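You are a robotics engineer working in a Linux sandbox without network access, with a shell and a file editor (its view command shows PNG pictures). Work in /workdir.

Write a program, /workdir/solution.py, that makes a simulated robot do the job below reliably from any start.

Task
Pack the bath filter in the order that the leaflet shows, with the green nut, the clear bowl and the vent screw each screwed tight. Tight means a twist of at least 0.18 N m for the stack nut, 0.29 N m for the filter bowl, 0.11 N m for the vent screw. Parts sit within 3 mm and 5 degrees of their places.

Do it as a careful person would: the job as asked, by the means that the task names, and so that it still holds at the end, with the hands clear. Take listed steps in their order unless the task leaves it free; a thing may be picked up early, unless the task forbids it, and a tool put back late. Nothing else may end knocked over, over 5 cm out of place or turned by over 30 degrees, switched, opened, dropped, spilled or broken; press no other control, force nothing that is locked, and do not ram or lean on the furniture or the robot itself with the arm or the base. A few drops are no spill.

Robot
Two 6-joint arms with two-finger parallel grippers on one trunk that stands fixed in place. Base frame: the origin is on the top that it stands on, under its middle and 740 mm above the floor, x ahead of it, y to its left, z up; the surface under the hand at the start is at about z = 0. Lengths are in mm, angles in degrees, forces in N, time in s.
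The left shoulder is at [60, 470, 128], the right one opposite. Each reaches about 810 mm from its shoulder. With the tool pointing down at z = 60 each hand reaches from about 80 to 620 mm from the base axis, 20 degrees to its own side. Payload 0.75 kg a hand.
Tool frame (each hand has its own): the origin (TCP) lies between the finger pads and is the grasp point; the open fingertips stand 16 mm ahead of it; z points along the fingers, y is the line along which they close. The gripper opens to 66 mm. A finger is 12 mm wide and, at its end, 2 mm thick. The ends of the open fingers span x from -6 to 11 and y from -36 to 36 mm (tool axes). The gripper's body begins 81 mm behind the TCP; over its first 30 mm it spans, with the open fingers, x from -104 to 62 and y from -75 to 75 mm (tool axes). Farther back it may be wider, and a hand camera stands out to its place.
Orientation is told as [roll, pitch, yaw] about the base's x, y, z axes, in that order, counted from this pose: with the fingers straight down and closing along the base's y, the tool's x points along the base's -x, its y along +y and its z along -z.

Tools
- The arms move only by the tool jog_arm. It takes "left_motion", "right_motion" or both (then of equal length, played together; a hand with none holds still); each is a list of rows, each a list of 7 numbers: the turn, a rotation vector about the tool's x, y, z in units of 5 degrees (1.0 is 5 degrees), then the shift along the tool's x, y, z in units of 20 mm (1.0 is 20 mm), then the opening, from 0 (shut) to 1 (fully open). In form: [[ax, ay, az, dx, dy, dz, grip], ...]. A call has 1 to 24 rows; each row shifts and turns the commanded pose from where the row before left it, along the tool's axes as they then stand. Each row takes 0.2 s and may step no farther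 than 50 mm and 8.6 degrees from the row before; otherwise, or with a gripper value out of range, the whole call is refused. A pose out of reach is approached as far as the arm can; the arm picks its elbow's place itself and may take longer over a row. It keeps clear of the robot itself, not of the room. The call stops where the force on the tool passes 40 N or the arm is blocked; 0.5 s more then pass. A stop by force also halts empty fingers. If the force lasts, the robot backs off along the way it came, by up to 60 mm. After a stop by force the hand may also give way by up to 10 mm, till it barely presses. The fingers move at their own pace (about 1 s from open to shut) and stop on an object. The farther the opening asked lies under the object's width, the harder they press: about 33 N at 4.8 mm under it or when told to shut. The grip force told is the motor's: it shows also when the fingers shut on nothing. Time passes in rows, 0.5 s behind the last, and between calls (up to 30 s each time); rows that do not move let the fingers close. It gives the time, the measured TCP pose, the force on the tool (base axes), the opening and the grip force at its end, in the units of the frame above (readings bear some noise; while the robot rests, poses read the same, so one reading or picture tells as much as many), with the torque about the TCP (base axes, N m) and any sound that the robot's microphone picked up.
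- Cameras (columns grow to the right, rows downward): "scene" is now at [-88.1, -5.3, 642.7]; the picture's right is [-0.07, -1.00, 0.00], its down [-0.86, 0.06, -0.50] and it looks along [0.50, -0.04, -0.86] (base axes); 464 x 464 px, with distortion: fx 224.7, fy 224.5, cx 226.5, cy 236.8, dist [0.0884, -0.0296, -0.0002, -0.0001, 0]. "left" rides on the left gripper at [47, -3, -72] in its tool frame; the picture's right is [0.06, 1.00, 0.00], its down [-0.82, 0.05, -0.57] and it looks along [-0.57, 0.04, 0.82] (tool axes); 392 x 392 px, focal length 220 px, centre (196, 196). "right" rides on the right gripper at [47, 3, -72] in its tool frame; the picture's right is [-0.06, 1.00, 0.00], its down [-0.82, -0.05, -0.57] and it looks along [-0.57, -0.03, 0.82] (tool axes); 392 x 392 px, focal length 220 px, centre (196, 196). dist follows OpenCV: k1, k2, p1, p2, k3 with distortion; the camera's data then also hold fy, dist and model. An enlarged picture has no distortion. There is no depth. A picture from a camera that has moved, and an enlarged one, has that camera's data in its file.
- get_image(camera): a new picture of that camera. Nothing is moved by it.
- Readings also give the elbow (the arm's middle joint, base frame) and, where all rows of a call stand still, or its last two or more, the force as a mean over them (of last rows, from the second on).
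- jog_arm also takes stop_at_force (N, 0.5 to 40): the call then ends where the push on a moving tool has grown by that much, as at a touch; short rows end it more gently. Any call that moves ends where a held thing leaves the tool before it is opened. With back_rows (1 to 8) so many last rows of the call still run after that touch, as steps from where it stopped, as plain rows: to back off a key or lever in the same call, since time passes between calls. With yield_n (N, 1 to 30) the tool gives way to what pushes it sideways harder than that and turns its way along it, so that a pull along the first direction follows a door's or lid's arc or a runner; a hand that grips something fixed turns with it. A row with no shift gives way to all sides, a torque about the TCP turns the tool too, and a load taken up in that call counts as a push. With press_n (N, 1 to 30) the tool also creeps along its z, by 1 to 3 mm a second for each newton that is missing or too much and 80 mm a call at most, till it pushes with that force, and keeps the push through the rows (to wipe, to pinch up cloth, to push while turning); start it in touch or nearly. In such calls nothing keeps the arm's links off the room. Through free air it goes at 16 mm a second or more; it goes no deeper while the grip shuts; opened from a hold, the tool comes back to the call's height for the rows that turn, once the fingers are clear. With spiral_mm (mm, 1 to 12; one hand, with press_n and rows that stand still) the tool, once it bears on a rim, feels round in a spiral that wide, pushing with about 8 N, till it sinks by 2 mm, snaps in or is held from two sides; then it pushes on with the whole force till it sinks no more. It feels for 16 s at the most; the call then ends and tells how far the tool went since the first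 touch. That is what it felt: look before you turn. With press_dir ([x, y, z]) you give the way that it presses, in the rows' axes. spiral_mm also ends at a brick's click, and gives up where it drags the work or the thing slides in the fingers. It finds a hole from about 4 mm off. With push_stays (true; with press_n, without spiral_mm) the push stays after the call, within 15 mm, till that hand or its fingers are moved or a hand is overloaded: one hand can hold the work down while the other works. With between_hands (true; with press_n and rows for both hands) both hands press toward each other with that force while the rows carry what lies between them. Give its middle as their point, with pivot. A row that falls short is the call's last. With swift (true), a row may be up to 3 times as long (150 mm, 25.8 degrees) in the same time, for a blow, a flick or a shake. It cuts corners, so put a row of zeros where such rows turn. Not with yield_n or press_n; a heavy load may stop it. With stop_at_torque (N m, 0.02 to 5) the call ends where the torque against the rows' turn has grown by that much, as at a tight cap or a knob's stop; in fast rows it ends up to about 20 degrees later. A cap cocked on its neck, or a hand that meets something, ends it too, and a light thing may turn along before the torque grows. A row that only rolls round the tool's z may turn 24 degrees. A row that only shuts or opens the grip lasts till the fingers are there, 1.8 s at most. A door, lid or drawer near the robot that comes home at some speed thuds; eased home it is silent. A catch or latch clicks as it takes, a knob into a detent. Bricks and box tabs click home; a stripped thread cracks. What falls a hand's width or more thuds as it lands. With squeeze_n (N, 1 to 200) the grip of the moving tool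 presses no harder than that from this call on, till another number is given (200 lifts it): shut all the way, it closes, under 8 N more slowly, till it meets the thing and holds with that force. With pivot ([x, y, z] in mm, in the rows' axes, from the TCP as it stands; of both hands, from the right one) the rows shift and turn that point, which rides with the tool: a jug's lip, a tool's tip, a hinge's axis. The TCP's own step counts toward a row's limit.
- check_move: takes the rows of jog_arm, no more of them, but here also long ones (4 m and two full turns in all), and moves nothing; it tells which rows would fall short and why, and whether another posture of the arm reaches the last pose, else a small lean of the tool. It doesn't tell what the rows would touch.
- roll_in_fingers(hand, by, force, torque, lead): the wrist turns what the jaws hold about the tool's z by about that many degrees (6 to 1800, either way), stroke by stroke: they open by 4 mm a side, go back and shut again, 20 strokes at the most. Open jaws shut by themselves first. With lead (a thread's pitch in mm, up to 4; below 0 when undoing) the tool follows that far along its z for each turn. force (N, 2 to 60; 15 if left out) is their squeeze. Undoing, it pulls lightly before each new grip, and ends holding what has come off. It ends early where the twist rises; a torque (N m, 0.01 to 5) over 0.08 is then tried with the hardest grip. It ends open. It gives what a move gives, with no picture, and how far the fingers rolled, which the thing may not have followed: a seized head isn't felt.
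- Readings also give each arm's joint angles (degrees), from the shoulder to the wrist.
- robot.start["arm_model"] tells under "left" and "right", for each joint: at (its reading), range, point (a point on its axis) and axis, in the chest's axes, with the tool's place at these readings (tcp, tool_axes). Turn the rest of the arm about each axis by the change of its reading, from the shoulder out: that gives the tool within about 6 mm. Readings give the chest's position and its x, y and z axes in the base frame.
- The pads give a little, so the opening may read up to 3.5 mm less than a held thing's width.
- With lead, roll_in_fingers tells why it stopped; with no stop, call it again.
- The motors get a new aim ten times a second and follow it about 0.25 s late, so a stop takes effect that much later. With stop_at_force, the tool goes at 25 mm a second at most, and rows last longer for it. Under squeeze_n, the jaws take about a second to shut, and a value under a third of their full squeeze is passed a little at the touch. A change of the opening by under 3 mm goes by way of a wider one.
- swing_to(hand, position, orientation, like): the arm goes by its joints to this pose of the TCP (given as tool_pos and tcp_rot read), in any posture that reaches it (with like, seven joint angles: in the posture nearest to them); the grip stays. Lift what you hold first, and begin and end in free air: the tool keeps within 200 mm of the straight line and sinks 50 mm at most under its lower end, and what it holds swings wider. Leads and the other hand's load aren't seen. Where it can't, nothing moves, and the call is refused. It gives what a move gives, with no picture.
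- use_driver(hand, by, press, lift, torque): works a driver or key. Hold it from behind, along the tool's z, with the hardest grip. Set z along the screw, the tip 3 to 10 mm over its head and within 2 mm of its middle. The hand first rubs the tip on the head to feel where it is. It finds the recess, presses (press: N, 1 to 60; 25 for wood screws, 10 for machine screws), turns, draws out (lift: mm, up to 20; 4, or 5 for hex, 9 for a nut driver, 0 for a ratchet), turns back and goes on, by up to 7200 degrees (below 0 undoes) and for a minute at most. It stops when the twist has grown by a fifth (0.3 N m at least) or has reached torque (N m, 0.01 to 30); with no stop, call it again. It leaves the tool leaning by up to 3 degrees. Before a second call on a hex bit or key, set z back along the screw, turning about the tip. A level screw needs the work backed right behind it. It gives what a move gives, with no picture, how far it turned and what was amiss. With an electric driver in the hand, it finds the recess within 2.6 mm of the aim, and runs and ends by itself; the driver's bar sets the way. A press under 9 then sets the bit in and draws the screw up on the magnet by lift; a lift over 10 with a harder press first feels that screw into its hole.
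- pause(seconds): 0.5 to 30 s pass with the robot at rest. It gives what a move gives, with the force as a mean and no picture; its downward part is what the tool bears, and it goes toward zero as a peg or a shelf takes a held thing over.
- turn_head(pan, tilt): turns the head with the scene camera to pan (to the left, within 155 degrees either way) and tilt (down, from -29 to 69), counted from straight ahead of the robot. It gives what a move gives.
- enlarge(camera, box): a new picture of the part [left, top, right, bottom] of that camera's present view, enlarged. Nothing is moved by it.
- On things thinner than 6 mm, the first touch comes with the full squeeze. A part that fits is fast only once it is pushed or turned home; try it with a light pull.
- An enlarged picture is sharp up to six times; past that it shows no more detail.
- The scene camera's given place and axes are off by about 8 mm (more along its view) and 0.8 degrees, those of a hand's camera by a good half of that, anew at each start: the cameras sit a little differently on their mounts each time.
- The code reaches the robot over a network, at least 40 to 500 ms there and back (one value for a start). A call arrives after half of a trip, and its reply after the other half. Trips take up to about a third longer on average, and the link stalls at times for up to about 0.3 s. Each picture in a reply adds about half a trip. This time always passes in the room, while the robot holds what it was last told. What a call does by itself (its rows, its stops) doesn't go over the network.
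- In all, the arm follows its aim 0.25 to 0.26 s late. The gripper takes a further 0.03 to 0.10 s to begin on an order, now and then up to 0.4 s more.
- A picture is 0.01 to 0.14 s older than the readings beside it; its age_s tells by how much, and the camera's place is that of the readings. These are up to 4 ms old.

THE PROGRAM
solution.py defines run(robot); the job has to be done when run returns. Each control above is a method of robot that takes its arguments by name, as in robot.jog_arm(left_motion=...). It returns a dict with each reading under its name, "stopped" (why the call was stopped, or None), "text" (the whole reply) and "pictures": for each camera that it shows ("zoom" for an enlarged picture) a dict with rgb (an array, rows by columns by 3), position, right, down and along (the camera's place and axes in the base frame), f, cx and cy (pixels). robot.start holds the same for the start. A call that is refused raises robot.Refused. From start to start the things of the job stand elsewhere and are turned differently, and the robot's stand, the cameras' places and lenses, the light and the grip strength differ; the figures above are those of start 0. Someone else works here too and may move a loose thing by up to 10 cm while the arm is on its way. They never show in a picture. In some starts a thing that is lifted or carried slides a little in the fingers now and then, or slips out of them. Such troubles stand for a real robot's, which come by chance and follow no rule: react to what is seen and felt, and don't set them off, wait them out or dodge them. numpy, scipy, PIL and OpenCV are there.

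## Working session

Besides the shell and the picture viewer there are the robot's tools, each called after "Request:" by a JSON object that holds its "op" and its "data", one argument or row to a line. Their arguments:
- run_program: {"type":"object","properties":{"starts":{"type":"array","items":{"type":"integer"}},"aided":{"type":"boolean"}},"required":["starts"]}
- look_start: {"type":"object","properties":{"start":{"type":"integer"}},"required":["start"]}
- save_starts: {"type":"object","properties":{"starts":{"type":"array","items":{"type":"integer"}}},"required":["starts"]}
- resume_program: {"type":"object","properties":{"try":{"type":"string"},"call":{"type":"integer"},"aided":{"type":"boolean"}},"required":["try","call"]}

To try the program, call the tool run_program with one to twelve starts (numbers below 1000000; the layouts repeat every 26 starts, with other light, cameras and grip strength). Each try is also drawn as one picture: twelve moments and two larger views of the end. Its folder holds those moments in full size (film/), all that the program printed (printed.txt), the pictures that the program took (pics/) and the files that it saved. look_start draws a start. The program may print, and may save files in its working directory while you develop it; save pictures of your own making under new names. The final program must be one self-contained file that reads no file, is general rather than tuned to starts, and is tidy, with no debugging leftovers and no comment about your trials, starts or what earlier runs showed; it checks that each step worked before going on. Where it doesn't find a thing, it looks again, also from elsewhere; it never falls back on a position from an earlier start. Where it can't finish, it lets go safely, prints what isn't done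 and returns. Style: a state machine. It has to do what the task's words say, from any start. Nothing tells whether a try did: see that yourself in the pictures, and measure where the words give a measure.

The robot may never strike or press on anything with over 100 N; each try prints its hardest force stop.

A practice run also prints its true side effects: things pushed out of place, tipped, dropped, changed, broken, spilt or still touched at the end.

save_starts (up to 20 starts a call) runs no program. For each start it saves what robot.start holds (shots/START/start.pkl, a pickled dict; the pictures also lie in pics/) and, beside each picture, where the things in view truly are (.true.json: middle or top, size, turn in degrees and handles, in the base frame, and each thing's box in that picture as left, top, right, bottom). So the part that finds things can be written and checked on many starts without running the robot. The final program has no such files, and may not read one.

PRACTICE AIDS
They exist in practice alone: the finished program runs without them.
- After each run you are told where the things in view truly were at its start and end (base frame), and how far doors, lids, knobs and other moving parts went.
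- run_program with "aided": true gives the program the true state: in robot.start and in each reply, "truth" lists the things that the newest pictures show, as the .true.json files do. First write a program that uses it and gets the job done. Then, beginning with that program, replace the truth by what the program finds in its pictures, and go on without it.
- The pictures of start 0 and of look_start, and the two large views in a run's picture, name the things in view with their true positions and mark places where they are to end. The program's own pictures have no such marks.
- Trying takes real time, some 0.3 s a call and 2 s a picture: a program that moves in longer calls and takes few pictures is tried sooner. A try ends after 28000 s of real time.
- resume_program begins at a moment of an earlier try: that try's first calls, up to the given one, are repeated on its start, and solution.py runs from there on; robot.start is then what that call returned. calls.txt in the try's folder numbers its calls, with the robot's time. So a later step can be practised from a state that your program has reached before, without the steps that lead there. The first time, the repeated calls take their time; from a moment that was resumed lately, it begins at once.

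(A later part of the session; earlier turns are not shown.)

```bash
cd /workdir; grep -v "  sink\|  centre" runs/034_start1/log.txt | tail -90 | cut -c1-200
```

```text
 193    0.0 held 37.80 ([-3.3   1.1   0.99], 1.11, 0.71, 0.64)
 193    0.0 == insert 5
 201  307.9 entered [ 0.68 -0.46  6.08]
 201  307.9 == lower 5
 202  310.5 == release 5
 205  314.5 == inspect 5
 206    0.0 placed [v31]
 206    0.0 placed ([ 0.16 -0.25 -0.76], 0.00, 1.00, 0.81)
 207  315.8 == choose 6
 207  315.8 choose felt pad right [ 209.97 -401.36    4.  ] 6.67 -55.41 24.00 False
 207  315.8 == approach 6
 210    0.0 look ([0.66 1.57 0.31], 1.00, 1.00) () [v32]
 210    0.0 == grasp 6
 212    0.0 rod ([-0.07  0.16  0.2 ], 1.00, 0.88) [v33]
 213  327.5 == back_off 6
 216  330.4 == choose 6
 216  330.4 choose felt pad right [ 210.76 -399.97    4.  ] 6.17 -85.09 24.00 False
 216  330.4 == approach 6
 218    0.0 look ([-0.1  -0.36  0.39], 1.00, 1.00) () [v34]
 218    0.0 == grasp 6
 220    0.0 rod ([0.1  0.48 0.13], 1.00, 0.89) [v35]
 221  338.9 == back_off 6
 224  341.8 == choose 6
 224  341.8 choose felt pad right [ 210.77 -400.15    4.  ] 4.67 -55.14 24.00 False
 224  341.8 == approach 6
 226    0.0 look ([-0.18  0.19  0.13], 1.00, 1.00) () [v36]
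 226    0.0 == grasp 6
 228    0.0 rod ([-0.06  0.17  0.17], 1.00, 0.95) [v37]
 229  349.3 == back_off 6
 232  352.2 == choose 6
 232  352.2 choose felt pad right [  41.49 -341.46    4.  ] 5.33 258.20 20.00 True
 232  352.2 == approach 6
 234    0.0 look ([0.68 1.15 1.87], 1.00, 1.00) () [v38]
 234    0.0 == grasp 6
 236    0.0 rod ([-0.64 -0.06  3.  ], 1.00, 1.00) [v39]
 242  366.0 == back_off 6
 245  369.1 == choose 6
 245  369.1 choose felt pad right [  41.76 -339.85    4.  ] 5.17 -72.02 20.00 True
 245  369.1 == approach 6
 247    0.0 look ([ 0.13 -0.23  2.34], 1.00, 1.00) () [v40]
 247    0.0 == grasp 6
 249    0.0 rod ([-0.39  0.    2.93], 1.00, 1.00) [v41]
 250  377.5 == back_off 6
 253  380.6 == choose 6
 253  380.6 choose felt pad right [  41.53 -339.85    4.  ] 3.50 248.08 20.00 True
 253  380.6 == approach 6
 255    0.0 look ([ 1.3  -1.05  2.2 ], 1.00, 1.00) () [v42]
 255    0.0 == grasp 6
 258    0.0 rod ([-0.34  0.86  3.51], 1.00, 1.00) [v43]
 265  398.0 == back_off 6
 268  401.3 == choose 6
 268  401.3 == search 6
 278    0.0 search ((grid, [361.  89.]), (grid, [491. 133.]), (carb, [423. -99.]), (pres, [ 276. -295.]), (stac, [ 227. -127.]), (vent, [ 389. -346.]), (felt, [ 210. -402.]), (felt, [  42. -342.]), (f
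 278    0.0 == choose 6
 278    0.0 choose felt pad right [ 210.42 -402.49    4.  ] 6.67 -55.83 24.00 False
 278    0.0 == approach 6
 281    0.0 look ([0.17 2.75 0.  ], 1.00, 1.00) () [v45]
 281    0.0 == grasp 6
 283    0.0 rod ([ 0.14 -0.22 -0.14], 1.00, 0.89) [v46]
 289  427.8 == back_off 6
 292  430.9 == choose 6
 292  430.9 choose felt pad right [ 210.66 -399.85    4.  ] 6.17 -85.03 24.00 False
 292  430.9 == approach 6
 294    0.0 look ([ 0.02 -0.16  0.3 ], 1.00, 1.00) () [v47]
 294    0.0 == grasp 6
 296    0.0 rod ([-0.    0.34  0.11], 1.00, 0.85) [v48]
 302  443.5 == back_off 6
 305  446.6 == choose 6
 305  446.6 choose felt pad right [ 210.68 -399.96    4.  ] 4.67 -55.07 24.00 False
 305  446.6 == approach 6
 307    0.0 look ([-0.44  0.07  0.35], 1.00, 1.00) () [v49]
 307    0.0 == grasp 6
 309    0.0 rod ([ 0.4  -0.04  0.11], 1.00, 0.89) [v50]
 315  459.1 == back_off 6
 318  462.1 == choose 6
 318  462.1 choose felt pad right [  42.04 -342.29    4.  ] 5.33 258.01 20.00 True
 318  462.1 == approach 6
 320    0.0 look ([0.06 1.76 1.87], 1.00, 1.00) () [v51]
 320    0.0 == grasp 6
 322    0.0 rod ([-0.51  0.24  2.96], 1.00, 1.00) [v52]
 328  477.3 == back_off 6
 331  480.4 == choose 6
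 331  480.4 choose felt pad right [  41.74 -340.17    4.  ] 5.17 -71.99 20.00 True
 331  480.4 == approach 6
 333    0.0 look ([ 1.29 -1.56  1.38], 0.62, 1.00) () [v53]
 333    0.0 == grasp 6
 336    0.0 rod ([-0.29  0.97  3.54], 1.00, 0.93) [v54]
 343  494.0 == back_off 6
 346  497.6 == choose 6
 346  497.6 == give_up 6
```

```bash
cd /workdir; cat src/b_vision.py
```

```text
# ---------------------------------------------------------------------------- the parts


@dataclass(frozen=True)
class Shape:
    """A round part. `low` and `high` are the heights of its body as it lies loose, on a stem if it has one."""
    radius: float
    low: float
    high: float
    bore: float
    count: int = 1
    stem: float = 0.0

    @property
    def half(self):
        return (self.high - self.low) / 2

    @property
    def middle(self):
        return (self.high + self.low) / 2

    @property
    def sole(self):
        """How far its lowest point lies under its middle."""
        return self.middle if self.stem else self.half


SHAPES = {
    "seal ring": Shape(28.8, 12, 15.6, 24.2),
    "grid disc": Shape(21, 0, 8, 4.5, 5),
    "felt pad": Shape(21, 0, 8, 4.5, 3),
    "carbon pad": Shape(21, 0, 8, 4.5, 2),
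    "press disc": Shape(21, 0, 8, 4.5),
    "stack nut": Shape(13.7, 4, 14, 4.2, stem=7.5),
    "vent screw": Shape(11.9, 7, 21, 0, stem=4.0),
}
BOWL = Shape(28.8, 0, 130, 3.7)
BOWL_FOOT, BOWL_SHOULDER, TUBE_RADIUS, NIPPLE_RADIUS = 16.8, 122.0, 27.7, 9.0
ALL_SHAPES = {**SHAPES, "filter bowl": BOWL, "nipple": Shape(NIPPLE_RADIUS, BOWL_SHOULDER, BOWL.high, BOWL.bore)}


def sections(kind):
    """A part as a pile of cylinders: radius, and lower and upper end counted from its middle."""
    if kind == "filter bowl":
        ends = np.array([0, BOWL_FOOT, BOWL_SHOULDER, BOWL.high]) - BOWL.middle
        return list(zip((BOWL.radius, TUBE_RADIUS, NIPPLE_RADIUS), ends, ends[1:]))
    shape = ALL_SHAPES[kind]
    return [(shape.stem, -shape.sole, -shape.half)] * (shape.stem > 0) + [(shape.radius, -shape.half, shape.half)]


# The head: its box, the threaded boss on it and the rod, with their heights over the bench.
BOX_HALF, BOX_TOP = 44.6, 28.4
BOSS_RADIUS, BOSS_TOP = 22.0, 43.6
ROD_RADIUS, ROD_END_RADIUS, ROD_TOP = 3.87, 3.2, 148.6

# The part of the bench on which the things of the job may lie.
BENCH_X = (-10.0, 620.0)
BENCH_Y = (-560.0, 320.0)
ROBOT_FEET = ((np.zeros(2), 45.0), (SHOULDER["left"][:2], 100.0), (SHOULDER["right"][:2], 100.0))

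# ---------------------------------------------------------------------------- pictures

# A finger's outline in the tool frame: x, y beyond the pad, z.
FINGER = np.array([[x, y, z] for z, xs, ys in ((16.5, (-2, 8.5), (0, 2)), (-20, (-9, 15), (0, 21)), (-55, (-28, 33), (0, 26)))
                   for x in xs for y in ys], float)


def solid(cylinders, centre=np.zeros(3), axes=np.eye(3), margin=1.0):
    """A screen: a test of which points lie in this pile of cylinders."""
    def contains(points):
        local = (points - centre) @ axes
        r, z = norm(local[..., :2]), local[..., 2]
        return np.any([(r < radius + margin) & (z > low - margin) & (z < high + margin) for radius, low, high in cylinders], axis=0)
    return contains


def fingers(p, axes, opening, margin=1.0):
    """A screen: a test of which points lie in the fingers of a hand."""
    def contains(points):
        x, y, z = np.moveaxis((points - p) @ axes, -1, 0)
        low, high, thick = (np.interp(z, (-55, -20, 16.5), bound) for bound in ((-28, -10, -4), (33, 16, 9), (26, 21, 2)))
        beyond = np.abs(y) - opening / 2
        return (z < 16.5 + margin) & (x > low - margin) & (x < high + margin) & (beyond > -margin) & (beyond < thick + margin)
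    return contains


def hidden(points, eye, screens):
    steps = np.r_[0.5:20:1.2, 20:70:3.0]
    sightlines = points[:, None] + steps[:, None] * unit(eye - points)[:, None]
    return np.any([np.zeros(len(points), bool)] + [screen(sightlines).any(1) for screen in screens], axis=0)


class View:
    """One picture, with colours relative to the bench's, and the camera that took it."""

    def __init__(self, picture, camera, arm=None):
        self.camera = camera
        self.rgb = picture["rgb"].astype(np.float32)
        self.size = self.rgb.shape[0]
        self.focal = np.array([picture["f"], picture.get("fy", picture["f"])])
        self.centre = np.array([picture["cx"], picture["cy"]])
        self.dist = picture.get("dist")
        self.told = (np.array(picture["position"], float),
                     np.array([picture[k] for k in ("right", "down", "along")], float).T)
        self.eye, self.axes = self.told
        self.joints = None if arm is None else arm.joints_of_camera(*self.told)
        self.opening = None if arm is None else arm.opening
        self.tool = None
        self.bench = self.colour = None
        self.cues = {}
        self.masks = {}
        self.screens = []

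    def local(self, points):
        return (points - self.eye) @ self.axes

    def project(self, points):
        c = self.local(points)
        xy = c[..., :2] / np.maximum(c[..., 2:], 1e-3)
        if self.dist is not None:
            r2 = np.minimum((xy ** 2).sum(-1, keepdims=True), 3.0)
            xy = xy * (1 + self.dist[0] * r2 + self.dist[1] * r2 ** 2)
        return xy * self.focal + self.centre

    def pixels_per_mm(self, point):
        return self.focal[0] / max(self.local(point)[2], 1.0)

    def inside(self, uv, margin=2):
        u, v = uv[..., 0], uv[..., 1]
        return (np.minimum(u, v) > margin) & (np.maximum(u, v) < self.size - margin)

    @staticmethod
    def sample(image, uv):
        uv = (np.clip(uv, -10, 5000) - 0.5).astype(np.float32)
        flat = uv if uv.ndim == 3 else uv.reshape(1, -1, 2)
        out = cv2.remap(image, flat[..., 0], flat[..., 1], cv2.INTER_LINEAR, borderMode=cv2.BORDER_REPLICATE)
        return out.reshape(uv.shape[:-1] + image.shape[2:])

    def shows(self, points, margin=2.0):
        """Which points lie in the picture, and `margin` mm clear of this camera's own fingers."""
        uv = self.project(points)
        shown = self.inside(uv) & (self.local(points)[..., 2] > 20)
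        if self.tool is None:
            return shown
        p, axes = self.tool
        key = tuple(np.round(self.local(p) / 0.3))
        if key not in self.masks:
            free = np.ones((self.size, self.size), np.uint8)
            for side in (-1, 1):
                corners = p + ((FINGER + [0, self.opening / 2, 0]) * [1, side, 1]) @ axes.T
                cv2.fillConvexPoly(free, cv2.convexHull(np.clip(self.project(corners), -3e4, 3e4).astype(np.int32)), 0)
            self.masks = {key: np.minimum(cv2.distanceTransform(free, cv2.DIST_L2, 3) / self.pixels_per_mm(p), 99)}
        return shown & (self.sample(self.masks[key], uv) > margin)

    def unscreened(self, points):
        """Which points lie in the picture with none of its screens before them."""
        return self.inside(self.project(points)) & ~hidden(points, self.eye, self.screens)

    def bench_colour(self):
        """The bench's colour in this picture, or None where too little of it shows."""
        grid = np.stack(np.meshgrid(np.arange(80, 500, 5.0), np.arange(-400, 250, 5.0), [0.0]), -1).reshape(-1, 3)
        uv = self.project(grid)
        values = self.sample(self.rgb, uv[self.inside(uv)]) if self.inside(uv).sum() > 300 else np.zeros((0, 3))
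        values = values[(values.mean(1) > 65) & (np.ptp(values, axis=1) < 0.22 * values.mean(1))]
        return np.median(values, axis=0) if len(values) > 250 else None

    def bench_colour_in(self, zoom):
        """The bench's colour in an enlarged part of this picture, which is exposed anew."""
        pixels = np.stack(np.meshgrid(*[np.linspace(10, zoom.size - 10, 30)] * 2), -1)
        rays = np.dstack([(pixels - zoom.centre) / zoom.focal, np.ones((30, 30))])
        here = self.sample(self.rgb, self.project(zoom.eye + 100 * rays @ zoom.axes.T))
        return self.bench * np.median((zoom.sample(zoom.rgb, pixels) + 1) / (here + 1), axis=(0, 1))

    def balance(self, bench):
        self.bench = bench
        self.colour = cv2.GaussianBlur(self.rgb, (0, 0), 0.7) / bench.astype(np.float32)
        self.cues = {}

    def cue(self, kind):
        """How much each pixel has the colour of that kind of part: about 1 on it, 0 on the bench."""
        if kind not in self.cues:
            r, g, b = np.moveaxis(self.colour, 2, 0)
            light = (r + g + b) / 3
            scale = light + 0.15
            rules = {
                "grid disc": lambda: (b - r) / scale / 0.62,
                "felt pad": lambda: (np.minimum(np.minimum(r, g), b) - 1) / 0.33,
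                "carbon pad": lambda: (1 - np.maximum(np.maximum(r, g), b)) / 0.6,
                "press disc": lambda: (g - b - 0.3 * np.abs(r - 1.3 * g)) / scale / 0.65,
                "stack nut": lambda: (g - np.maximum(r, b)) / scale / 0.32,
                "vent screw": lambda: (r - g - 1.5 * np.abs(g - b)) / scale / 0.8,
                "seal ring": lambda: (r - g - np.abs(g - b)) / scale / 0.27,
                "head": lambda: cv2.GaussianBlur((b - g) / scale * (np.abs(b - r) < 0.2) * (light > 0.5), (0, 0), 1.0) / 0.055,
                "dark": lambda: -2 * np.log(light + 0.05) - 0.8,
            }
            self.cues[kind] = np.clip(rules.get(kind, rules["dark"])(), -1.5, 1.5).astype(np.float32)
        return self.cues[kind]

    def shades(self):
        """Brightness and hue in three channels, for edges that have no known colour."""
        if "shades" not in self.cues:
            r, g, b = np.moveaxis(np.log(self.colour + 0.2), 2, 0)
            self.cues["shades"] = np.dstack([2 * (r + g + b) / 3, 4 * (r - b), 3 * (r + b - 2 * g)])
        return self.cues["shades"]


@dataclass
class Outline:
    """Points of a model's edges, the edges' directions, and the way from the thing outward."""
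    points: np.ndarray
    along: np.ndarray
    outward: np.ndarray

    def __add__(self, other):
        return Outline(*(np.vstack(pair) for pair in zip(self.fields(), other.fields())))

    def __getitem__(self, chosen):
        return Outline(*(values[chosen] for values in self.fields()))

    def fields(self):
        return self.points, self.along, self.outward


def circle(radius, z, count=48):
    a = (np.arange(count) + 0.5) * 2 * np.pi / count
    out = np.stack([np.cos(a), np.sin(a), 0 * a], -1)
    return Outline(radius * out + [0, 0, z], np.cross(UP, out), out)


def facing(outline, eye):
    return ((eye - outline.points) * outline.outward).sum(1) > 0


def flanks(radius, low, high, eye, count=8):
    """The two lines along which an upright cylinder on the z axis ends, as seen from `eye`."""
    spread = np.degrees(np.arccos(min(radius / max(norm(eye[:2]), 1e-6), 1.0)))
    out = np.repeat([about_z(bearing(eye) + side * spread)[:, 0] for side in (-1, 1)], count, axis=0)
    heights = np.tile(np.linspace(low, high, count), 2)
    return Outline(radius * out + heights[:, None] * UP, np.tile(UP, (2 * count, 1)), out)


def box_edges(z):
    steps = np.linspace(-36, 36, 10)
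    sides = np.repeat([about_z(a) for a in (0, 90, 180, 270)], len(steps), axis=0)
    along, out = sides[:, :, 1], sides[:, :, 0]
    return Outline(BOX_HALF * out + np.tile(steps, 4)[:, None] * along + z * UP, along, out)


def silhouette(top, bottom, eye):
    near = facing(top, eye)
    return top[~near] + bottom[near]


def brow(top, eye):
    """The upper edge of a shaded wall that faces the eye."""
    return Outline(top.points, top.along, np.tile(UP, (len(top.points), 1)))[facing(top, eye)]


def bowl_outline(eye):
    sole = circle(BOWL.radius, -BOWL.half, 64)
    nipple = silhouette(circle(NIPPLE_RADIUS, BOWL.half, 24), circle(NIPPLE_RADIUS, BOWL_SHOULDER - BOWL.half, 24), eye)
    return nipple + sole[facing(sole, eye)] + brow(circle(BOWL.radius, BOWL_FOOT - BOWL.half, 64), eye)


def rod_outline(eye):
    edges = box_edges(BOX_TOP) + circle(BOSS_RADIUS, BOSS_TOP, 32) + circle(ROD_END_RADIUS, ROD_TOP, 16)
    return edges[~facing(edges, eye)] + flanks(ROD_RADIUS, 50, 130, eye, 16) + flanks(ROD_RADIUS, 132, ROD_TOP - 2, eye, 12)


def part_outline(kind, eye):
    """The edges at which a thing's colour ends, in its own frame, as seen from `eye`."""
    if kind == "head":
        return box_edges(BOX_TOP)
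    if kind == "filter bowl":
        return bowl_outline(eye)
    shape = SHAPES[kind]
    top, bottom = circle(shape.radius, shape.half), circle(shape.radius, -shape.half)
    if kind == "felt pad":
        return top
    near = facing(top, eye)
    outline = silhouette(top, bottom, eye)
    if shape.half > 5 and norm(eye[:2]) > 0.35 * eye[2]:
        outline += flanks(shape.radius, -0.6 * shape.half, 0.6 * shape.half, eye, 4)
    if kind == "seal ring":
        bore = circle(shape.bore, shape.half)[near] + circle(shape.bore, -shape.half)[~near]
        outline += Outline(bore.points, bore.along, -bore.outward)
    return outline


def rims(kind, eye):
    """All edges that a close picture shows of a thing, in its own frame."""
    if kind == "rod":
        return rod_outline(eye)
    shape = ALL_SHAPES[kind]
    pile = sections(kind)
    outline = circle(shape.bore, shape.half, 20 if shape.bore < 10 else 48)[:None if shape.bore else 0]
    if kind == "seal ring":
        under = circle(shape.bore, -shape.half)
        outline += under[~facing(under, eye)]
    for radius, low, high in pile:
        ends = circle(radius, low, int(16 + 1.5 * radius)) + circle(radius, high, int(16 + 1.5 * radius))
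        outline += ends[np.abs(ends.outward @ unit(at_height(eye, 0))) > 0.2]
        if norm(eye[:2]) > max(0.35 * abs(eye[2]), 2 * radius) and high - low > 3.7:
            outline += flanks(radius, low + 1, high - 1, eye, int(np.clip(high - low, 5, 16)))
    if kind == "seal ring":
        return outline[(outline.points[:, 2] > 0) | facing(outline, eye) | (norm(outline.points[:, :2]) < shape.bore + 1)]
    return outline[~hidden(outline.points, eye, [solid(pile[::2] if kind == "filter bowl" else pile, margin=-0.3)])]


def trace(view, image, points, along, outward, reach):
    """Looks across each projected edge for the place where `image` falls, or its channels change, most steeply.

    Gives the places found, the directions looked in, and the height of the step there.
    """
    uv = view.project(points)
    tangent = view.project(points + 0.05 * along) - uv
    normal = unit(tangent[:, ::-1] * [1, -1] + 1e-12)
    normal *= np.where(((view.project(points + 0.05 * outward) - uv) * normal).sum(1) < 0, -1, 1)[:, None]
    step = 0.5
    offsets = step * np.arange(-np.ceil(reach / step) - 4, np.ceil(reach / step) + 5)
    profile = view.sample(image, uv[:, None] + offsets[None, :, None] * normal[:, None])
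    blur = max(1.5, 0.25 * reach)
    slope = -ndimage.gaussian_filter1d(profile, blur, axis=1, order=1, mode="nearest")
    slope = slope if image.ndim == 2 else norm(slope)
    favoured = slope * np.exp(-0.4 * (offsets / reach) ** 2)
    rows, best = np.arange(len(uv)), favoured[:, 3:-3].argmax(1) + 3
    before, peak, after = (slope[rows, best + k] for k in (-1, 0, 1))
    shift = np.clip(0.5 * (before - after) / np.minimum(before - 2 * peak + after, -1e-6), -1, 1)
    return uv + (offsets[best] + step * shift)[:, None] * normal, normal, peak * 2.5 * np.hypot(blur, 2.0)


def solve(residual, x, prior, scale, rounds=4):
    """A few robust Gauss-Newton steps; `prior` gives each unknown's spread about zero."""
    for _ in range(rounds):
        r = residual(x)
        jacobian = np.stack([(residual(x + 0.01 * e) - r) / 0.01 for e in np.eye(len(x))], 1)
        weight = 1 / (1 + (r / scale) ** 2) / scale ** 2
        normal = jacobian.T @ (weight[:, None] * jacobian) + np.diag(1 / prior ** 2)
        x = x - np.linalg.solve(normal, jacobian.T @ (weight * r) + x / prior ** 2)
    return x


@dataclass
class Fit:
    """A thing's place and axes as found in pictures, with the share of its outline seen and matched."""
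    kind: str
    centre: np.ndarray
    axes: np.ndarray
    visible: float
    support: float

    @property
    def tilt(self):
        return angle_between(self.axes[:, 2], UP)


def fit_outline(views, kind, centre, axes=np.eye(3), reach=4.0, spread=(8.0, 8.0, 8.0), tilt=0.0, yaw=0.0, by_colour=True):
    """Moves a thing's outline onto the edges in the pictures, starting `reach` mm off at most.

    `spread`, `tilt` and `yaw` tell how far it may be from the given place and axes.
    It goes by the edge of the thing's own colour, or else by all its rims.
    """
    prior = np.r_[spread, tilt, tilt, yaw]
    free = np.eye(6)[prior > 0]
    x = np.zeros(len(free))

    def pose(x):
        full = x @ free
        return centre + full[:3], turn(full[3:]) @ axes

    def misfit(x):
        origin, frame = pose(x)
        return np.concatenate([((view.project(origin + points @ frame.T) - found) * normal).sum(1) / span
                               for view, points, found, normal, span in edges])

    for stage in (1, 2 / 3, 1 / 3, 0):
        origin, frame = pose(x)
        edges, total, seen = [], 0, 0
        for view in views:
            outline = (part_outline if by_colour else rims)(kind, (view.eye - origin) @ frame)
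            total += len(outline.points)
            outline = outline[(view.shows if by_colour else view.unscreened)(origin + outline.points @ frame.T)]
            if len(outline.points) < 10:
                continue
            seen += len(outline.points)
            ppm = view.pixels_per_mm(origin + outline.points.mean(0) @ frame.T)
            fine = max(1.3, 0.3 * ppm)
            span = fine * max(reach * ppm / fine, 1) ** stage
            found, normal, height = trace(view, view.cue(kind) if by_colour else view.shades(), origin + outline.points @ frame.T,
                                          outline.along @ frame.T, outline.outward @ frame.T, span)
            strong = height > (0.22 if by_colour else 0.08)
            edges.append((view, outline.points[strong], found[strong], normal[strong], span))
        if sum(len(edge[1]) for edge in edges) < 8:
            return None
        x = solve(misfit, x, prior[prior > 0], 0.35, 3)
    return Fit(kind, *pose(x), seen / total, (np.abs(misfit(x)) < 0.6).sum() / seen)


def rim_match(view, kind, centre, axes, shifts):
    """How strong the edges are under a thing's rims, at each of these shifts."""
    outline = rims(kind, (view.eye - centre) @ axes)
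    outline = outline[view.unscreened(centre + outline.points @ axes.T)]
    if len(outline.points) < 10:
        return np.zeros(len(shifts))
    points = centre + outline.points @ axes.T
    across = 0.7 * unit(np.cross(outline.along @ axes.T, points - view.eye) + 1e-9)
    one, other = (view.sample(view.shades(), view.project(points + side * across + shifts[:, None])) for side in (-1, 1))
    return np.sqrt(np.minimum(norm(one - other), 0.5)).mean(1)


def shift_grid(*spans):
    """All sums of multiples of the given directions; a span is a direction, its reach and its step."""
    steps = np.meshgrid(*[np.arange(-reach, reach + step / 2, step) for _, reach, step in spans])
    return np.stack(steps, -1).reshape(-1, len(spans)) @ np.array([direction for direction, _, _ in spans])


def fit_held(own, side, kind, centre, axes, most_swing):
    """How a part lies between the fingers, which it may have slid and swung in.

    The holding hand's own picture gives the line on which it lies, the one from the side its place along that line.
    """
    pinch, ray = own.tool[1][:, 1], unit(centre - own.eye)
    shifts = shift_grid((pinch, 1.5, 0.75), (np.cross(ray, pinch), 9.6, 0.8), (ray, 4, 4))
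    options = []
    for swing in np.arange(-most_swing, most_swing + 1, 3.0):
        frame = turn(swing * pinch) @ axes
        match = rim_match(own, kind, centre, frame, shifts)
        options.append((match.max(), centre + shifts[match.argmax()], frame))
    _, centre, axes = max(options, key=lambda option: option[0])
    fit = fit_outline([own], kind, centre, axes, reach=1.5, spread=(2.0, 2.0, 2.0), tilt=4.0, by_colour=False)
    if fit is None:
        return None
    steps = shift_grid((np.array([1.0, 0]), 8, 0.5), (np.array([0, 1.0]), 3.5, 0.5))
    ray = unit(fit.centre - own.eye)
    deeper, higher = steps[rim_match(side, kind, fit.centre, fit.axes, steps @ [ray, UP]).argmax()]
    side.eye = side.eye - higher * UP
    return fit_outline([own, side], kind, fit.centre + deeper * ray, fit.axes, 1.2, (3.0, 3.0, 3.0), 4.0, by_colour=False)


def camera_error(view, kind, centre, axes, reach):
    """How far a camera truly lies beside and over its reckoned place, to judge by a fixed thing in its picture."""
    ray = unit(view.axes @ np.r_[(view.size / 2 - view.centre) / view.focal, 1])
    across = unit(np.cross(ray, UP))
    shifts = shift_grid((across, reach, 0.5), (UP, reach, 0.5))
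    match = rim_match(view, kind, centre, axes, shifts) * (1 - 0.1 * (norm(shifts) / reach) ** 2)
    fit = fit_outline([view], kind, centre + shifts[match.argmax()], axes, 1.0, (1.0, 1.0, 1.0), by_colour=False)
    if fit is None or fit.support < 0.4:
        return None
    error = centre - fit.centre
    return error - ray * (error[:2] @ ray[:2]) / (ray[:2] @ ray[:2])


def fit_on_filter(views, kind, centre, highest):
    """Finds a part that sits on the filter at its place, or up to `highest` over it."""
    shifts = np.arange(-3, highest, 0.5)[:, None] * UP
    start = centre + shifts[sum(rim_match(view, kind, centre, np.eye(3), shifts) for view in views).argmax()]
    tilt = 6.0 if kind == "seal ring" else 0.0
    return fit_outline(views, kind, start, reach=1.5, spread=(0.7, 0.7, 2.0), tilt=tilt, by_colour=False)


def wall_colour(view, fit):
    """How much the wall of a found part has that part's colour."""
    wall = circle(SHAPES[fit.kind].radius, 0)
    points = fit.centre + wall[facing(wall, view.eye - fit.centre)].points
    return view.sample(view.cue(fit.kind), view.project(points)).mean()


class Plan:
    """A picture laid on the level plane at height z, cut to what it shows of the bench."""

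    CELL = 2.5

    def __init__(self, view, z, around=None, within=None):
        bounds = (BENCH_X, BENCH_Y) if around is None else [(c - within - 40, c + within + 40) for c in around[:2]]
        xs, ys = (np.arange(*b, self.CELL) for b in bounds)
        grid = np.stack(np.meshgrid(xs, ys, [z], indexing="ij"), -1)[:, :, 0].astype(np.float32)
        uv = view.project(grid)
        rays = grid - view.eye
        valid = view.shows(grid, 3.0) & (-rays[..., 2] > 0.3 * norm(rays)) & (rays @ view.axes[:, 2] < view.focal[0] / 0.42)
        left, top, width, height = cv2.boundingRect(valid.astype(np.uint8))
        self.cut = np.s_[top:top + max(height, 1), left:left + max(width, 1)]
        self.view, self.points, self.uv, self.valid = view, grid, uv[self.cut], valid[self.cut].astype(np.float32)
        self.shares = {}

    def lay(self, image):
        return self.view.sample(image, self.uv)

    def mean(self, laid, inner, outer):
        """The mean over a ring about each point, and the share of that ring which the picture shows."""
        reach = int(outer / self.CELL)
        distance = self.CELL * np.hypot(*np.mgrid[-reach:reach + 1, -reach:reach + 1])
        kernel = ((distance >= inner) & (distance < outer)).astype(np.float32)
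        kernel /= kernel.sum()
        if (inner, outer) not in self.shares:
            self.shares[inner, outer] = cv2.filter2D(self.valid, -1, kernel, borderType=cv2.BORDER_CONSTANT)
        share = self.shares[inner, outer]
        total = cv2.filter2D(laid * self.valid, -1, kernel, borderType=cv2.BORDER_CONSTANT)
        return total / np.maximum(share, 0.05), share


def peaks(points, score, floor, most):
    """The best local maxima that lie off the robot's own feet."""
    tops = (score > floor) & (score == cv2.dilate(score, np.ones((13, 13), np.uint8)))
    for centre, radius in ROBOT_FEET:
        tops &= norm(points[..., :2] - centre) > radius
    return points[tops][np.argsort(-score[tops])[:most]].astype(float)


def find_parts(view, kinds=SHAPES, around=None, within=None):
    """The loose parts that a picture shows lying on the bench."""
    plan = Plan(view, 8.0, around, within)
    found = []
    for kind in kinds:
        shape = SHAPES[kind]
        cue = np.clip(plan.lay(view.cue(kind)), -0.3, 1.1)
        body, share = plan.mean(cue, shape.bore if kind == "seal ring" else 0, shape.radius - 0.5)
        rim, _ = plan.mean(cue, shape.radius + 3, shape.radius + 10)
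        score = np.where((share > 0.55) & (body > 0.38), body - np.maximum(rim, -0.1), 0)
        for peak in peaks(plan.points[plan.cut], score, 0.28, shape.count + 5):
            guess = at_height(on_level(view.eye, peak, shape.high if kind == "felt pad" else shape.middle), shape.middle)
            loose = 0.06 * norm(guess - view.eye)
            fit = fit_outline([view], kind, guess, spread=(loose,) * 3)
            if fit and fit.visible > 0.55 and fit.support > 0.6 and norm(fit.centre - guess) < 2 * loose:
                found.append(fit)
    return found


def spot_contrast(views, kind, z, radius, rim):
    """How much a spot at height z stands out from its rim in that cue, over all pictures, all over the bench."""
    total = weight = None
    for view in views:
        plan = Plan(view, z)
        if total is None:
            total, weight = np.zeros((2,) + plan.points.shape[:2], np.float32)
        cue = np.clip(plan.lay(view.cue(kind)), -0.7, 1.0)
        body, share = plan.mean(cue, 0, radius)
        total[plan.cut] += (share > 0.7) * (body - np.maximum(plan.mean(cue, *rim)[0], -0.7 if kind == "dark" else 0))
        weight[plan.cut] += share > 0.7
    return plan.points, total / (weight + 0.3)


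def edge_match(views, kind, centre, axes, within):
    """Tries the outline at every level shift up to `within`; gives the best match and its place."""
    steps = np.arange(-within, within + 1, 2.0)
    shifts = np.stack(np.meshgrid(steps, steps, [0.0]), -1).reshape(-1, 1, 3)
    total, count = 0.0, 10.0
    for view in views:
        outline = part_outline(kind, (view.eye - centre) @ axes)
        points, out = centre + outline.points @ axes.T + shifts, 1.6 * outline.outward @ axes.T
        inner, outer = (view.sample(view.cue(kind), view.project(points + side * out)) for side in (-1, 1))
        shown = view.shows(points)
        total, count = total + (np.clip(inner - outer, -0.2, 0.5) * shown).sum(1), count + shown.sum(1)
    best = np.argmax(total / count)
    return (total / count)[best], centre + shifts[best, 0], axes


def best_fit(views, kind, spots, within, yaws=(0,)):
    """The thing at that one of the spots where its outline matches best, if it matches well."""
    matches = []
    for spot in spots:
        showing = sorted((v for v in views if v.shows(spot[None], -1)[0]), key=lambda v: -v.pixels_per_mm(spot))[:6]
        matches += [(*edge_match(showing, kind, spot, about_z(yaw), within), showing) for yaw in yaws if showing]
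    if not matches:
        return None
    match, centre, axes, showing = max(matches, key=lambda m: m[0])
    fit = fit_outline(showing, kind, centre, axes, spread=(4.0, 4.0, 2.0), yaw=5.0 * (len(yaws) > 1))
    return fit if fit and match > 0.2 and match * fit.support > 0.12 else None


def find_head(views):
    spots = peaks(*spot_contrast(views, "head", BOX_TOP, 43, (68, 85)), 0.15, 3)
    return best_fit(views, "head", [at_height(spot, 0) for spot in spots], 22, range(-40, 41, 8))


def find_bowl(views):
    points, foot = spot_contrast(views, "dark", 9.0, 27, (33, 42))
    nipple = spot_contrast(views, "dark", 127.0, 9, (12, 22))[1]
    spots = peaks(points, np.maximum(foot, 0) * (np.maximum(nipple, 0) + 0.04), 0.01, 16)
    return best_fit(views, "filter bowl", [at_height(spot, BOWL.middle) for spot in spots], 10)


def on_level(eye, point, z):
    """Where the ray from the eye through the point meets the level z."""
    return eye + (point - eye) * (z - eye[2]) / (point[2] - eye[2])
```

```bash
cd /workdir; cat src/a_geometry.py src/e_arm.py src/f_plan.py src/h_run.py
```

```text
"""Packs the bath filter.

Lengths are in mm and angles in degrees. "True" poses lie in the frame of the bench, as the
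cameras see it; "read" poses are what the motors report. A calibration made from the first
pictures turns the one into the other.
"""
from dataclasses import dataclass, field

import cv2
import numpy as np
from scipy import ndimage
from scipy.optimize import least_squares
from scipy.spatial.transform import Rotation

# ---------------------------------------------------------------------------- geometry

UP = np.array([0.0, 0.0, 1.0])
TOOL_DOWN = np.diag([-1.0, 1.0, -1.0])
HANDS = ("right", "left")
SHOULDER = {"left": np.array([60.0, 470.0, 128.0]), "right": np.array([60.0, -470.0, 128.0])}
UPPER_ARM = np.array([59.6, 0.0, 300.0])
FOREARM = 300.0
WRIST_TO_TCP = 200.0
FINGERTIP = 16.0
FULL_OPENING = 66.0
JOINT_RANGE = np.array([[-170, -95, 26, -165, 18, -165], [170, 66, 156, 165, 122, 165]], float)


def norm(v):
    return np.linalg.norm(v, axis=-1)


def unit(v):
    return v / norm(v)[..., None]


def turn(vector):
    """The rotation matrix of a rotation vector."""
    return cv2.Rodrigues(np.radians(np.asarray(vector, float)))[0]


def turn_vector(matrix):
    return np.degrees(Rotation.from_matrix(matrix).as_rotvec())


def about_y(angle):
    c, s = np.cos(np.radians(angle)), np.sin(np.radians(angle))
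    return np.array([[c, 0, s], [0, 1, 0], [-s, 0, c]])


def about_z(angle):
    c, s = np.cos(np.radians(angle)), np.sin(np.radians(angle))
    return np.array([[c, -s, 0], [s, c, 0], [0, 0, 1]])


def from_rpy(angles):
    return Rotation.from_euler("xyz", angles, degrees=True).as_matrix() @ TOOL_DOWN


def to_rpy(axes):
    return Rotation.from_matrix(axes @ TOOL_DOWN).as_euler("xyz", degrees=True)


def bearing(v):
    return np.degrees(np.arctan2(v[1], v[0]))


def angle_between(a, b):
    return np.degrees(np.arccos(np.clip(unit(a) @ unit(b), -1, 1)))


def at_height(points, z):
    return np.asarray(points) * [1, 1, 0] + z * UP


def leaning(heading, lean, spin=0.0):
    """Tool axes with the fingers pointing down and by `lean` toward `heading`.

    The camera trails on the low side, unless the tool is spun about its own axis.
    """
    return about_z(heading) @ about_y(-lean) @ TOOL_DOWN @ about_z(spin)


def outward(hand, point):
    """The heading in which this arm stretches to the point."""
    return bearing(point - SHOULDER[hand])


def chain(hand, q):
    """Elbow, wrist, TCP, tool axes and the three pitch axes at the six joint angles q."""
    upper = about_z(q[0]) @ about_y(q[1])
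    fore = upper @ about_y(q[2])
    rolled = fore @ about_z(q[3])
    tool = rolled @ about_y(q[4]) @ about_z(q[5])
    elbow = SHOULDER[hand] + upper @ UPPER_ARM
    wrist = elbow + FOREARM * fore[:, 2]
    return elbow, wrist, wrist + WRIST_TO_TCP * tool[:, 2], tool, (upper[:, 1], fore[:, 1], rolled[:, 1])


def forward(hand, q):
    return chain(hand, q)[2:4]


def inverse(hand, p, axes):
    """Joint angles for a pose, elbow up; a pose too far gives the stretched arm."""
    w = p - WRIST_TO_TCP * axes[:, 2] - SHOULDER[hand]
    upper = norm(UPPER_ARM)
    crank = np.degrees(np.arctan2(UPPER_ARM[0], UPPER_ARM[2]))
    bend = np.arccos(np.clip((w @ w - upper ** 2 - FOREARM ** 2) / (2 * upper * FOREARM), -1, 1))
    rise = np.arctan2(np.hypot(w[0], w[1]), w[2]) - np.arctan2(FOREARM * np.sin(bend), upper + FOREARM * np.cos(bend))
    q = [bearing(w), np.degrees(rise) - crank, np.degrees(bend) + crank]
    m = (about_z(q[0]) @ about_y(q[1] + q[2])).T @ axes
    wrist = np.arctan2(m[1, 2], m[0, 2]), np.arccos(np.clip(m[2, 2], -1, 1)), np.arctan2(m[2, 1], -m[2, 0])
    return np.r_[q, np.degrees(wrist)]


def in_range(q):
    return bool(np.all((q >= JOINT_RANGE[0]) & (q <= JOINT_RANGE[1])))


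def gravity_load(hand, q):
    """Rough torques (N m) that the arm's own weight puts on its joints."""
    elbow, wrist, _, tool, pitch = chain(hand, q)
    shoulder = SHOULDER[hand]
    masses = np.array([0.8, 0.7, 0.9])
    centres = np.array([(shoulder + elbow) / 2, (elbow + wrist) / 2, wrist + 80 * tool[:, 2]])
    load = np.zeros(6)
    for k, (joint, pivot) in enumerate(((1, shoulder), (2, elbow), (4, wrist))):
        arm = masses[k:] @ (centres[k:] - pivot)
        load[joint] = 0.00981 * (arm[0] * pitch[k][1] - arm[1] * pitch[k][0])
    return load


# ---------------------------------------------------------------------------- the arms


class Arm:
    """One arm, moved in true poses. It leads each joint by its sag and its friction."""

    ROW_SHIFT, ROW_TURN, ROWS = 36.0, 6.5, 24
    ROLL_STIFFNESS = 0.17  # N m a degree

    def __init__(self, robot, hand):
        self.robot, self.hand = robot, hand
        self.model = ArmModel(hand)
        self.grip = 1.0
        self.command = None
        self.station = None
        self.trim = np.zeros((2, 6))
        self.note(robot.start)
        p, axes = forward(hand, self.q)
        self.camera_bias = robot.start["pictures"][hand]["position"] - p - axes @ self.model.mount[0]

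    def note(self, reply):
        """Takes over the readings of a reply."""
        self.q = inverse(self.hand, np.array(reply[self.hand + "_tool_pos"]), from_rpy(reply[self.hand + "_tcp_rot"]))
        self.opening = reply[self.hand + "_width"]
        self.readings = list(reply[self.hand + "_joint angles"])
        self.twist = -np.array(reply[self.hand + "_moment"]) @ forward(self.hand, self.q)[1][:, 2]
        if reply["stopped"]:
            self.command = None
        return reply

    @property
    def pose(self):
        return self.model.true_pose(self.q)

    def joints_of_camera(self, eye, axes):
        tool = axes @ self.model.mount[1].T
        return inverse(self.hand, eye - self.camera_bias - tool @ self.model.mount[0], tool)

    def lead(self, q, sense):
        """The joint command under which the joints, moving in these senses, come to rest at q."""
        load = gravity_load(self.hand, q)
        sag = [0, 0.09, 0, 0, 0, 0] + load * [0, 0.14, 0.12, 0, 0.3, 0]
        friction = [0.13, 0.16, 0, 0.12, 0.12, 0.11] + np.abs(load) * [0, 0.09, 0.08, 0, 0, 0]
        rising = (1 + sense) / 2
        return q - sag + sense * friction + rising * self.trim[1] + (1 - rising) * self.trim[0]

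    def resume(self):
        """Makes the commanded pose known again after a call that chose its own."""
        p, axes = forward(self.hand, self.lead(self.q, np.zeros(6)))
        try:
            self.note(self.robot.swing_to(hand=self.hand, position=p.tolist(), orientation=to_rpy(axes).tolist(),
                                          like=self.readings))
            self.command = p, axes
        except self.robot.Refused:
            self.command = forward(self.hand, self.q)

    def rows_to(self, p, axes):
        """Rows that take the command to this read pose."""
        p0, axes0 = self.command
        step = turn_vector(axes0.T @ axes)
        count = int(max(norm(p - p0) / 49, norm(step) / 8.5)) + 1
        self.command = p, axes
        return [np.r_[step / count / 5, (p - p0) @ axes0 @ turn(step * k / count) / count / 20, self.grip].tolist()
                for k in range(count)]

    def send(self, rows, **options):
        for first in range(0, len(rows), self.ROWS):
            reply = self.note(self.robot.jog_arm(**{self.hand + "_motion": rows[first:first + self.ROWS]}, **options))
            if reply["stopped"]:
                break
        return reply

    def follow(self, joints, learn=0.3, **options):
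        """Passes through these read joint angles, one to a row."""
        if self.command is None:
            self.resume()
        rows, at = [], self.q
        for q in joints:
            sense = np.where(np.abs(q - at) > 0.012, np.sign(q - at), 0)
            at = np.where(sense != 0, q, at)
            rows += self.rows_to(*forward(self.hand, self.lead(q, sense)))
        reply = self.send(rows, **options)
        if not reply["stopped"]:
            miss = np.clip(q - self.q, -0.4, 0.4)
            self.trim = np.clip(self.trim + learn * miss * np.array([sense < 0, sense > 0]), -0.8, 0.8)
        return reply

    def nudge(self, shift, rows=1, **options):
        """Shifts the fingertips a little by the joints that stick least; a coordinate given as nan is left free."""
        bound = ~np.isnan(shift)

        def tip(q):
            p, axes = forward(self.hand, q)
            return (p + FINGERTIP * axes[:, 2])[bound]

        jacobian = np.array([(tip(self.q + 0.1 * e) - tip(self.q)) / 0.1 for e in np.eye(6)]).T
        ease = np.diag([1, 0, bound[2], 0, bound[0], 0]) + 1e-4 * np.eye(6)
        change = ease @ jacobian.T @ np.linalg.solve(jacobian @ ease @ jacobian.T, shift[bound])
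        return self.follow([self.q + change * (k + 1) / rows for k in range(rows)], **options)

    def line(self, p, axes=None, step=12.0):
        """Read joint angles along the straight line from here to a true pose."""
        p0, axes0 = self.pose
        change = np.zeros(3) if axes is None else turn_vector(axes0.T @ axes)
        count = int(max(norm(p - p0) / step, norm(change) / self.ROW_TURN)) + 1
        return [self.model.joints_for(p0 + t * (p - p0), axes0 @ turn(t * change))
                for t in np.arange(1, count + 1) / count]

    def move(self, p, axes=None, step=12.0, **options):
        return self.follow(self.line(p, axes, step), **options)

    def sweep(self, stations):
        """Goes by the joints through these read joint angles, easing in and out."""
        stations = np.array([self.q, *stations])
        lengths = [max(np.abs(b - a).sum() / 2 / self.ROW_TURN, np.abs(b - a).max() / self.ROW_TURN,
                       norm(forward(self.hand, b)[0] - forward(self.hand, a)[0]) / self.ROW_SHIFT, 1e-3)
                   for a, b in zip(stations, stations[1:])]
        marks = np.r_[0, np.cumsum(lengths)]
        count = int(marks[-1]) + 3
        pace = np.cumsum(np.minimum(np.minimum(np.arange(count) + 1, count - np.arange(count)), 2.5))
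        return self.follow(np.array([np.interp(pace / pace[-1] * marks[-1], marks, column) for column in stations.T]).T)

    def set_opening(self, width, **options):
        """Moves the fingers alone; 0 shuts them as hard as they can."""
        self.grip = float(np.clip(width / FULL_OPENING, 0, 1))
        return self.send([[0, 0, 0, 0, 0, 0, self.grip]], **options)

    def let_go(self, width):
        """Stops pushing and twisting, then opens the fingers."""
        self.follow([self.q], learn=0)
        return self.set_opening(width)

    def spin(self, angle, pace, drop=0.0, **options):
        """Turns the last joint to this angle, by `pace` a row, while the tool sinks by `drop`."""
        p, axes = self.pose
        goal = np.r_[self.model.joints_for(p - drop * UP, axes)[:5] if drop else self.q[:5], angle]
        rows = int(abs(angle - self.q[5]) / pace) + 1
        return self.follow(np.linspace(self.q, goal, rows + 1)[1:], learn=0, **options)
# ---------------------------------------------------------------------------- planning


@dataclass(frozen=True)
class Step:
    """A step of the leaflet, with the heights that the part's lowest point passes on its way."""
    kind: str
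    hover: float  # where it is measured
    mouth: float  # where it meets what it goes on
    rest: float  # where it comes to rest when lowered
    seat: float  # where it ends
    pitch: float = 0.0
    twist: float = 0.0  # the torque that counts as tight, N m

    @property
    def entry(self):
        """Where it is brought over the filter."""
        return max(self.hover, ROD_TOP + 20)


STACK = ("grid disc", "felt pad", "grid disc", "carbon pad", "grid disc", "felt pad",
         "grid disc", "carbon pad", "grid disc", "felt pad", "press disc")
STEPS = (Step("seal ring", BOSS_TOP + 22, BOSS_TOP, 33.5, 30.2),
         *(Step(kind, ROD_TOP + 30, ROD_TOP, BOSS_TOP + 8 * k, BOSS_TOP + 8 * k) for k, kind in enumerate(STACK)),
         Step("stack nut", ROD_TOP + 20, ROD_TOP, 139.0, 131.2, 1.25, 0.18),
         Step("filter bowl", ROD_TOP + 20, 131.4, 42.0, 34.0, 3.0, 0.29),
         Step("vent screw", 177.0, 164.2, 163.7, 157.5, 1.25, 0.11))
SMALL_SCREWS = ("stack nut", "vent screw")

# How high over a part's lowest point the fingertips end when they pick it up, and when they screw it.
PICK_LEVEL = {"stack nut": 5.0, "filter bowl": 75.0, "vent screw": 7.0}
SCREW_LEVEL = {"stack nut": 8.5, "filter bowl": 82.0, "vent screw": 7.5}
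# The point on the tool's z about which a screwed part is held.
PINCH = 12.0
# A hand that leans this much lets the rod pass between its finger rail and its bracket.
THREADING_LEAN = 24.0
# How far over a part the fingertips stop for a first look at it.
LOOK_GAP = 35.0


@dataclass
class Hold:
    """How a hand holds an upright part: the tool's axes at heading 0, and the part's middle in the tool frame."""
    arm: Arm
    part: Part
    attitude: np.ndarray
    seat: np.ndarray
    opening: float

    @property
    def depth(self):
        """How far the fingertips reach under the part's top."""
        return self.part.shape.half - (self.attitude @ ([0, 0, FINGERTIP + 3] - self.seat))[2]

    @property
    def lean(self):
        return angle_between(self.attitude[:, 2], -UP)

    def pose(self, centre, heading):
        axes = about_z(heading) @ self.attitude
        return centre - axes @ self.seat, axes

    def joints(self, centre, heading):
        return self.arm.model.joints_for(*self.pose(centre, heading))

    def part_pose(self):
        """Where the held part is now, and its axes."""
        p, axes = self.arm.pose
        return p + axes @ self.seat, axes @ self.attitude.T

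    def correct(self, fit):
        """Takes over how a picture shows the part lying in the fingers."""
        p, axes = self.arm.pose
        self.seat = (fit.centre - p) @ axes
        tilted = self.attitude @ axes.T @ fit.axes[:, 2]
        self.attitude = turn(np.cross(tilted, UP) / np.sinc(angle_between(tilted, UP) / 180) * 180 / np.pi) @ self.attitude

    def load(self):
        """Points of the held part in the tool frame."""
        shape = self.part.shape
        heights = np.linspace(-shape.sole, shape.half, int(shape.half / 8) + 2)
        return self.seat + np.vstack([circle(shape.radius, z, 12).points for z in heights]) @ self.attitude


def fingertip_hold(arm, part, lean, spin=0.0, gap=6.0):
    """The hold in which the fingertips reach down the part's side to the level that suits it."""
    axes = leaning(0, lean, spin)
    lowest = (np.array([[-6, 0, FINGERTIP], [8.4, 0, FINGERTIP + 0.5]]) @ axes.T)[:, 2].min()
    raised = part.kind == "seal ring" and part.centre[2] > 8
    level = PICK_LEVEL.get(part.kind, -3.0 if raised else 0.7)
    pinch = {"filter bowl": [2, 0, 0], "stack nut": [1, 0, PINCH], "vent screw": [1, 0, PINCH]}.get(part.kind, [3, 0, 14])
    middle = at_height(axes @ pinch, lowest - level + part.shape.sole)
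    return Hold(arm, part, axes, middle @ axes, min(2 * (part.shape.radius + gap), FULL_OPENING))


def least_lean(arm, point, elbow=31.0):
    """The smallest lean at which the fingers reach this point with the elbow still bent by that much."""
    for lean in range(40):
        axes = leaning(outward(arm.hand, point), lean)
        if arm.model.joints_for(point - PINCH * axes[:, 2], axes)[2] >= elbow:
            break
    return lean


def headings_about(hand, point, step=10):
    """Headings, beginning with the one in which the arm stretches to the point."""
    return [(outward(hand, point) + side * off, off) for off in range(0, 181, step) for side in ((1, -1) if off % 180 else (1,))]


def best_heading(world, hold, centre, enough=8.0):
    """The heading that leaves most room for lowering the hold to `centre`, less a toll for odd and failed ones."""
    best = -np.inf, None
    for heading, off in headings_about(hold.arm.hand, centre):
        if best[0] >= enough - off / 60:
            break
        failed = sum(hand == hold.arm.hand and abs((heading - old + 180) % 360 - 180) < 25 for hand, old in hold.part.failures)
        joints = [hold.joints(centre + height * UP, heading) for height in (0, hold.depth + 10, hold.depth + LOOK_GAP)]
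        if all(in_range(q) for q in joints):
            room = min(world.arm_clearance(hold.arm, q, hold.opening, but=hold.part) for q in joints)
            best = max(best, (min(room, enough) - off / 60 - 2 * failed, heading), key=lambda option: option[0])
    return best


def best_grasp(world, holds):
    """Of these holds, the one that leaves most room for picking up a well seen part: room, heading, hold."""
    options = [(*best_heading(world, hold, hold.part.centre), hold) for hold in holds]
    return max(options, key=lambda option: option[0] + min(option[2].part.seen, 3), default=(-np.inf, None, None))


def free_spots(world, part, near):
    """Places on the bench with room all round for this part, the nearest first."""
    grid = np.stack(np.meshgrid(np.arange(110, 470, 15.0), np.arange(-350, 220, 15.0), [part.shape.sole]), -1).reshape(-1, 3)
    room = np.minimum(world.distances(at_height(grid, -99), but=part) - part.shape.radius, 45)
    order = np.argsort(norm(grid - near) - 8 * room)
    return [grid[k] for k in order if room[k] > 10 and norm(grid[k] - part.centre) > 25]


def within_reach(hand, p, axes):
    """Joint angles for a read pose, drawn in toward the shoulder as far as the arm's reach demands."""
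    inward = unit(at_height(SHOULDER[hand] - p, 0))
    for pull in range(0, 400, 10):
        q = inverse(hand, p + pull * inward, axes)
        if q[2] >= JOINT_RANGE[0, 2]:
            break
    return np.clip(q, *JOINT_RANGE)


def route(world, arm, goal, opening, hold=None):
    """Stations on a free way to these joint angles: straight if that is clear, else over the top."""
    options = {"load": hold.load(), "but": hold.part} if hold else {}

    def room(stations):
        least = np.inf
        for a, b in zip([arm.q, *stations], stations):
            for q in np.linspace(a, b, int(np.abs(b - a).max() / 2.5) + 2):
                way = min(norm(forward(arm.hand, q)[0] - end) for end in ends)
                wanted = min(tight + 0.3 * way, 28.0)
                least = min(least, world.arm_clearance(arm, q, opening, **options) - wanted)
                if least <= best[0]:
                    return least
        return least

    def raised(q, height, pull):
        p, axes = forward(arm.hand, q)
        return within_reach(arm.hand, at_height(p, max(p[2], height)) + pull * unit(at_height(SHOULDER[arm.hand] - p, 0)), axes)

    ends = [forward(arm.hand, q)[0] for q in (arm.q, goal)]
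    tight = min(world.arm_clearance(arm, q, opening, **options) for q in (arm.q, goal)) - 2
    ways = [[goal]]
    for height in (110, 205, 250, 310):
        ways += [[raised(arm.q, height, 0), raised(goal, height, 0), goal],
                 [raised(arm.q, height, 0), raised((arm.q + goal) / 2, height, 90), raised(goal, height, 0), goal]]
    best = -np.inf, None
    for way in ways:
        best = max(best, (room(way), way), key=lambda option: option[0])
        if best[0] >= 0:
            break
    return best[1]




def run(robot):
    job = Job(robot)
    state = job.survey
    while state:
        try:
            state = state()
        except robot.Refused as refusal:
            print("A move was refused:", refusal)
            for arm in job.arms.values():
                arm.command = None
            state = None if state == job.give_up else job.give_up
```

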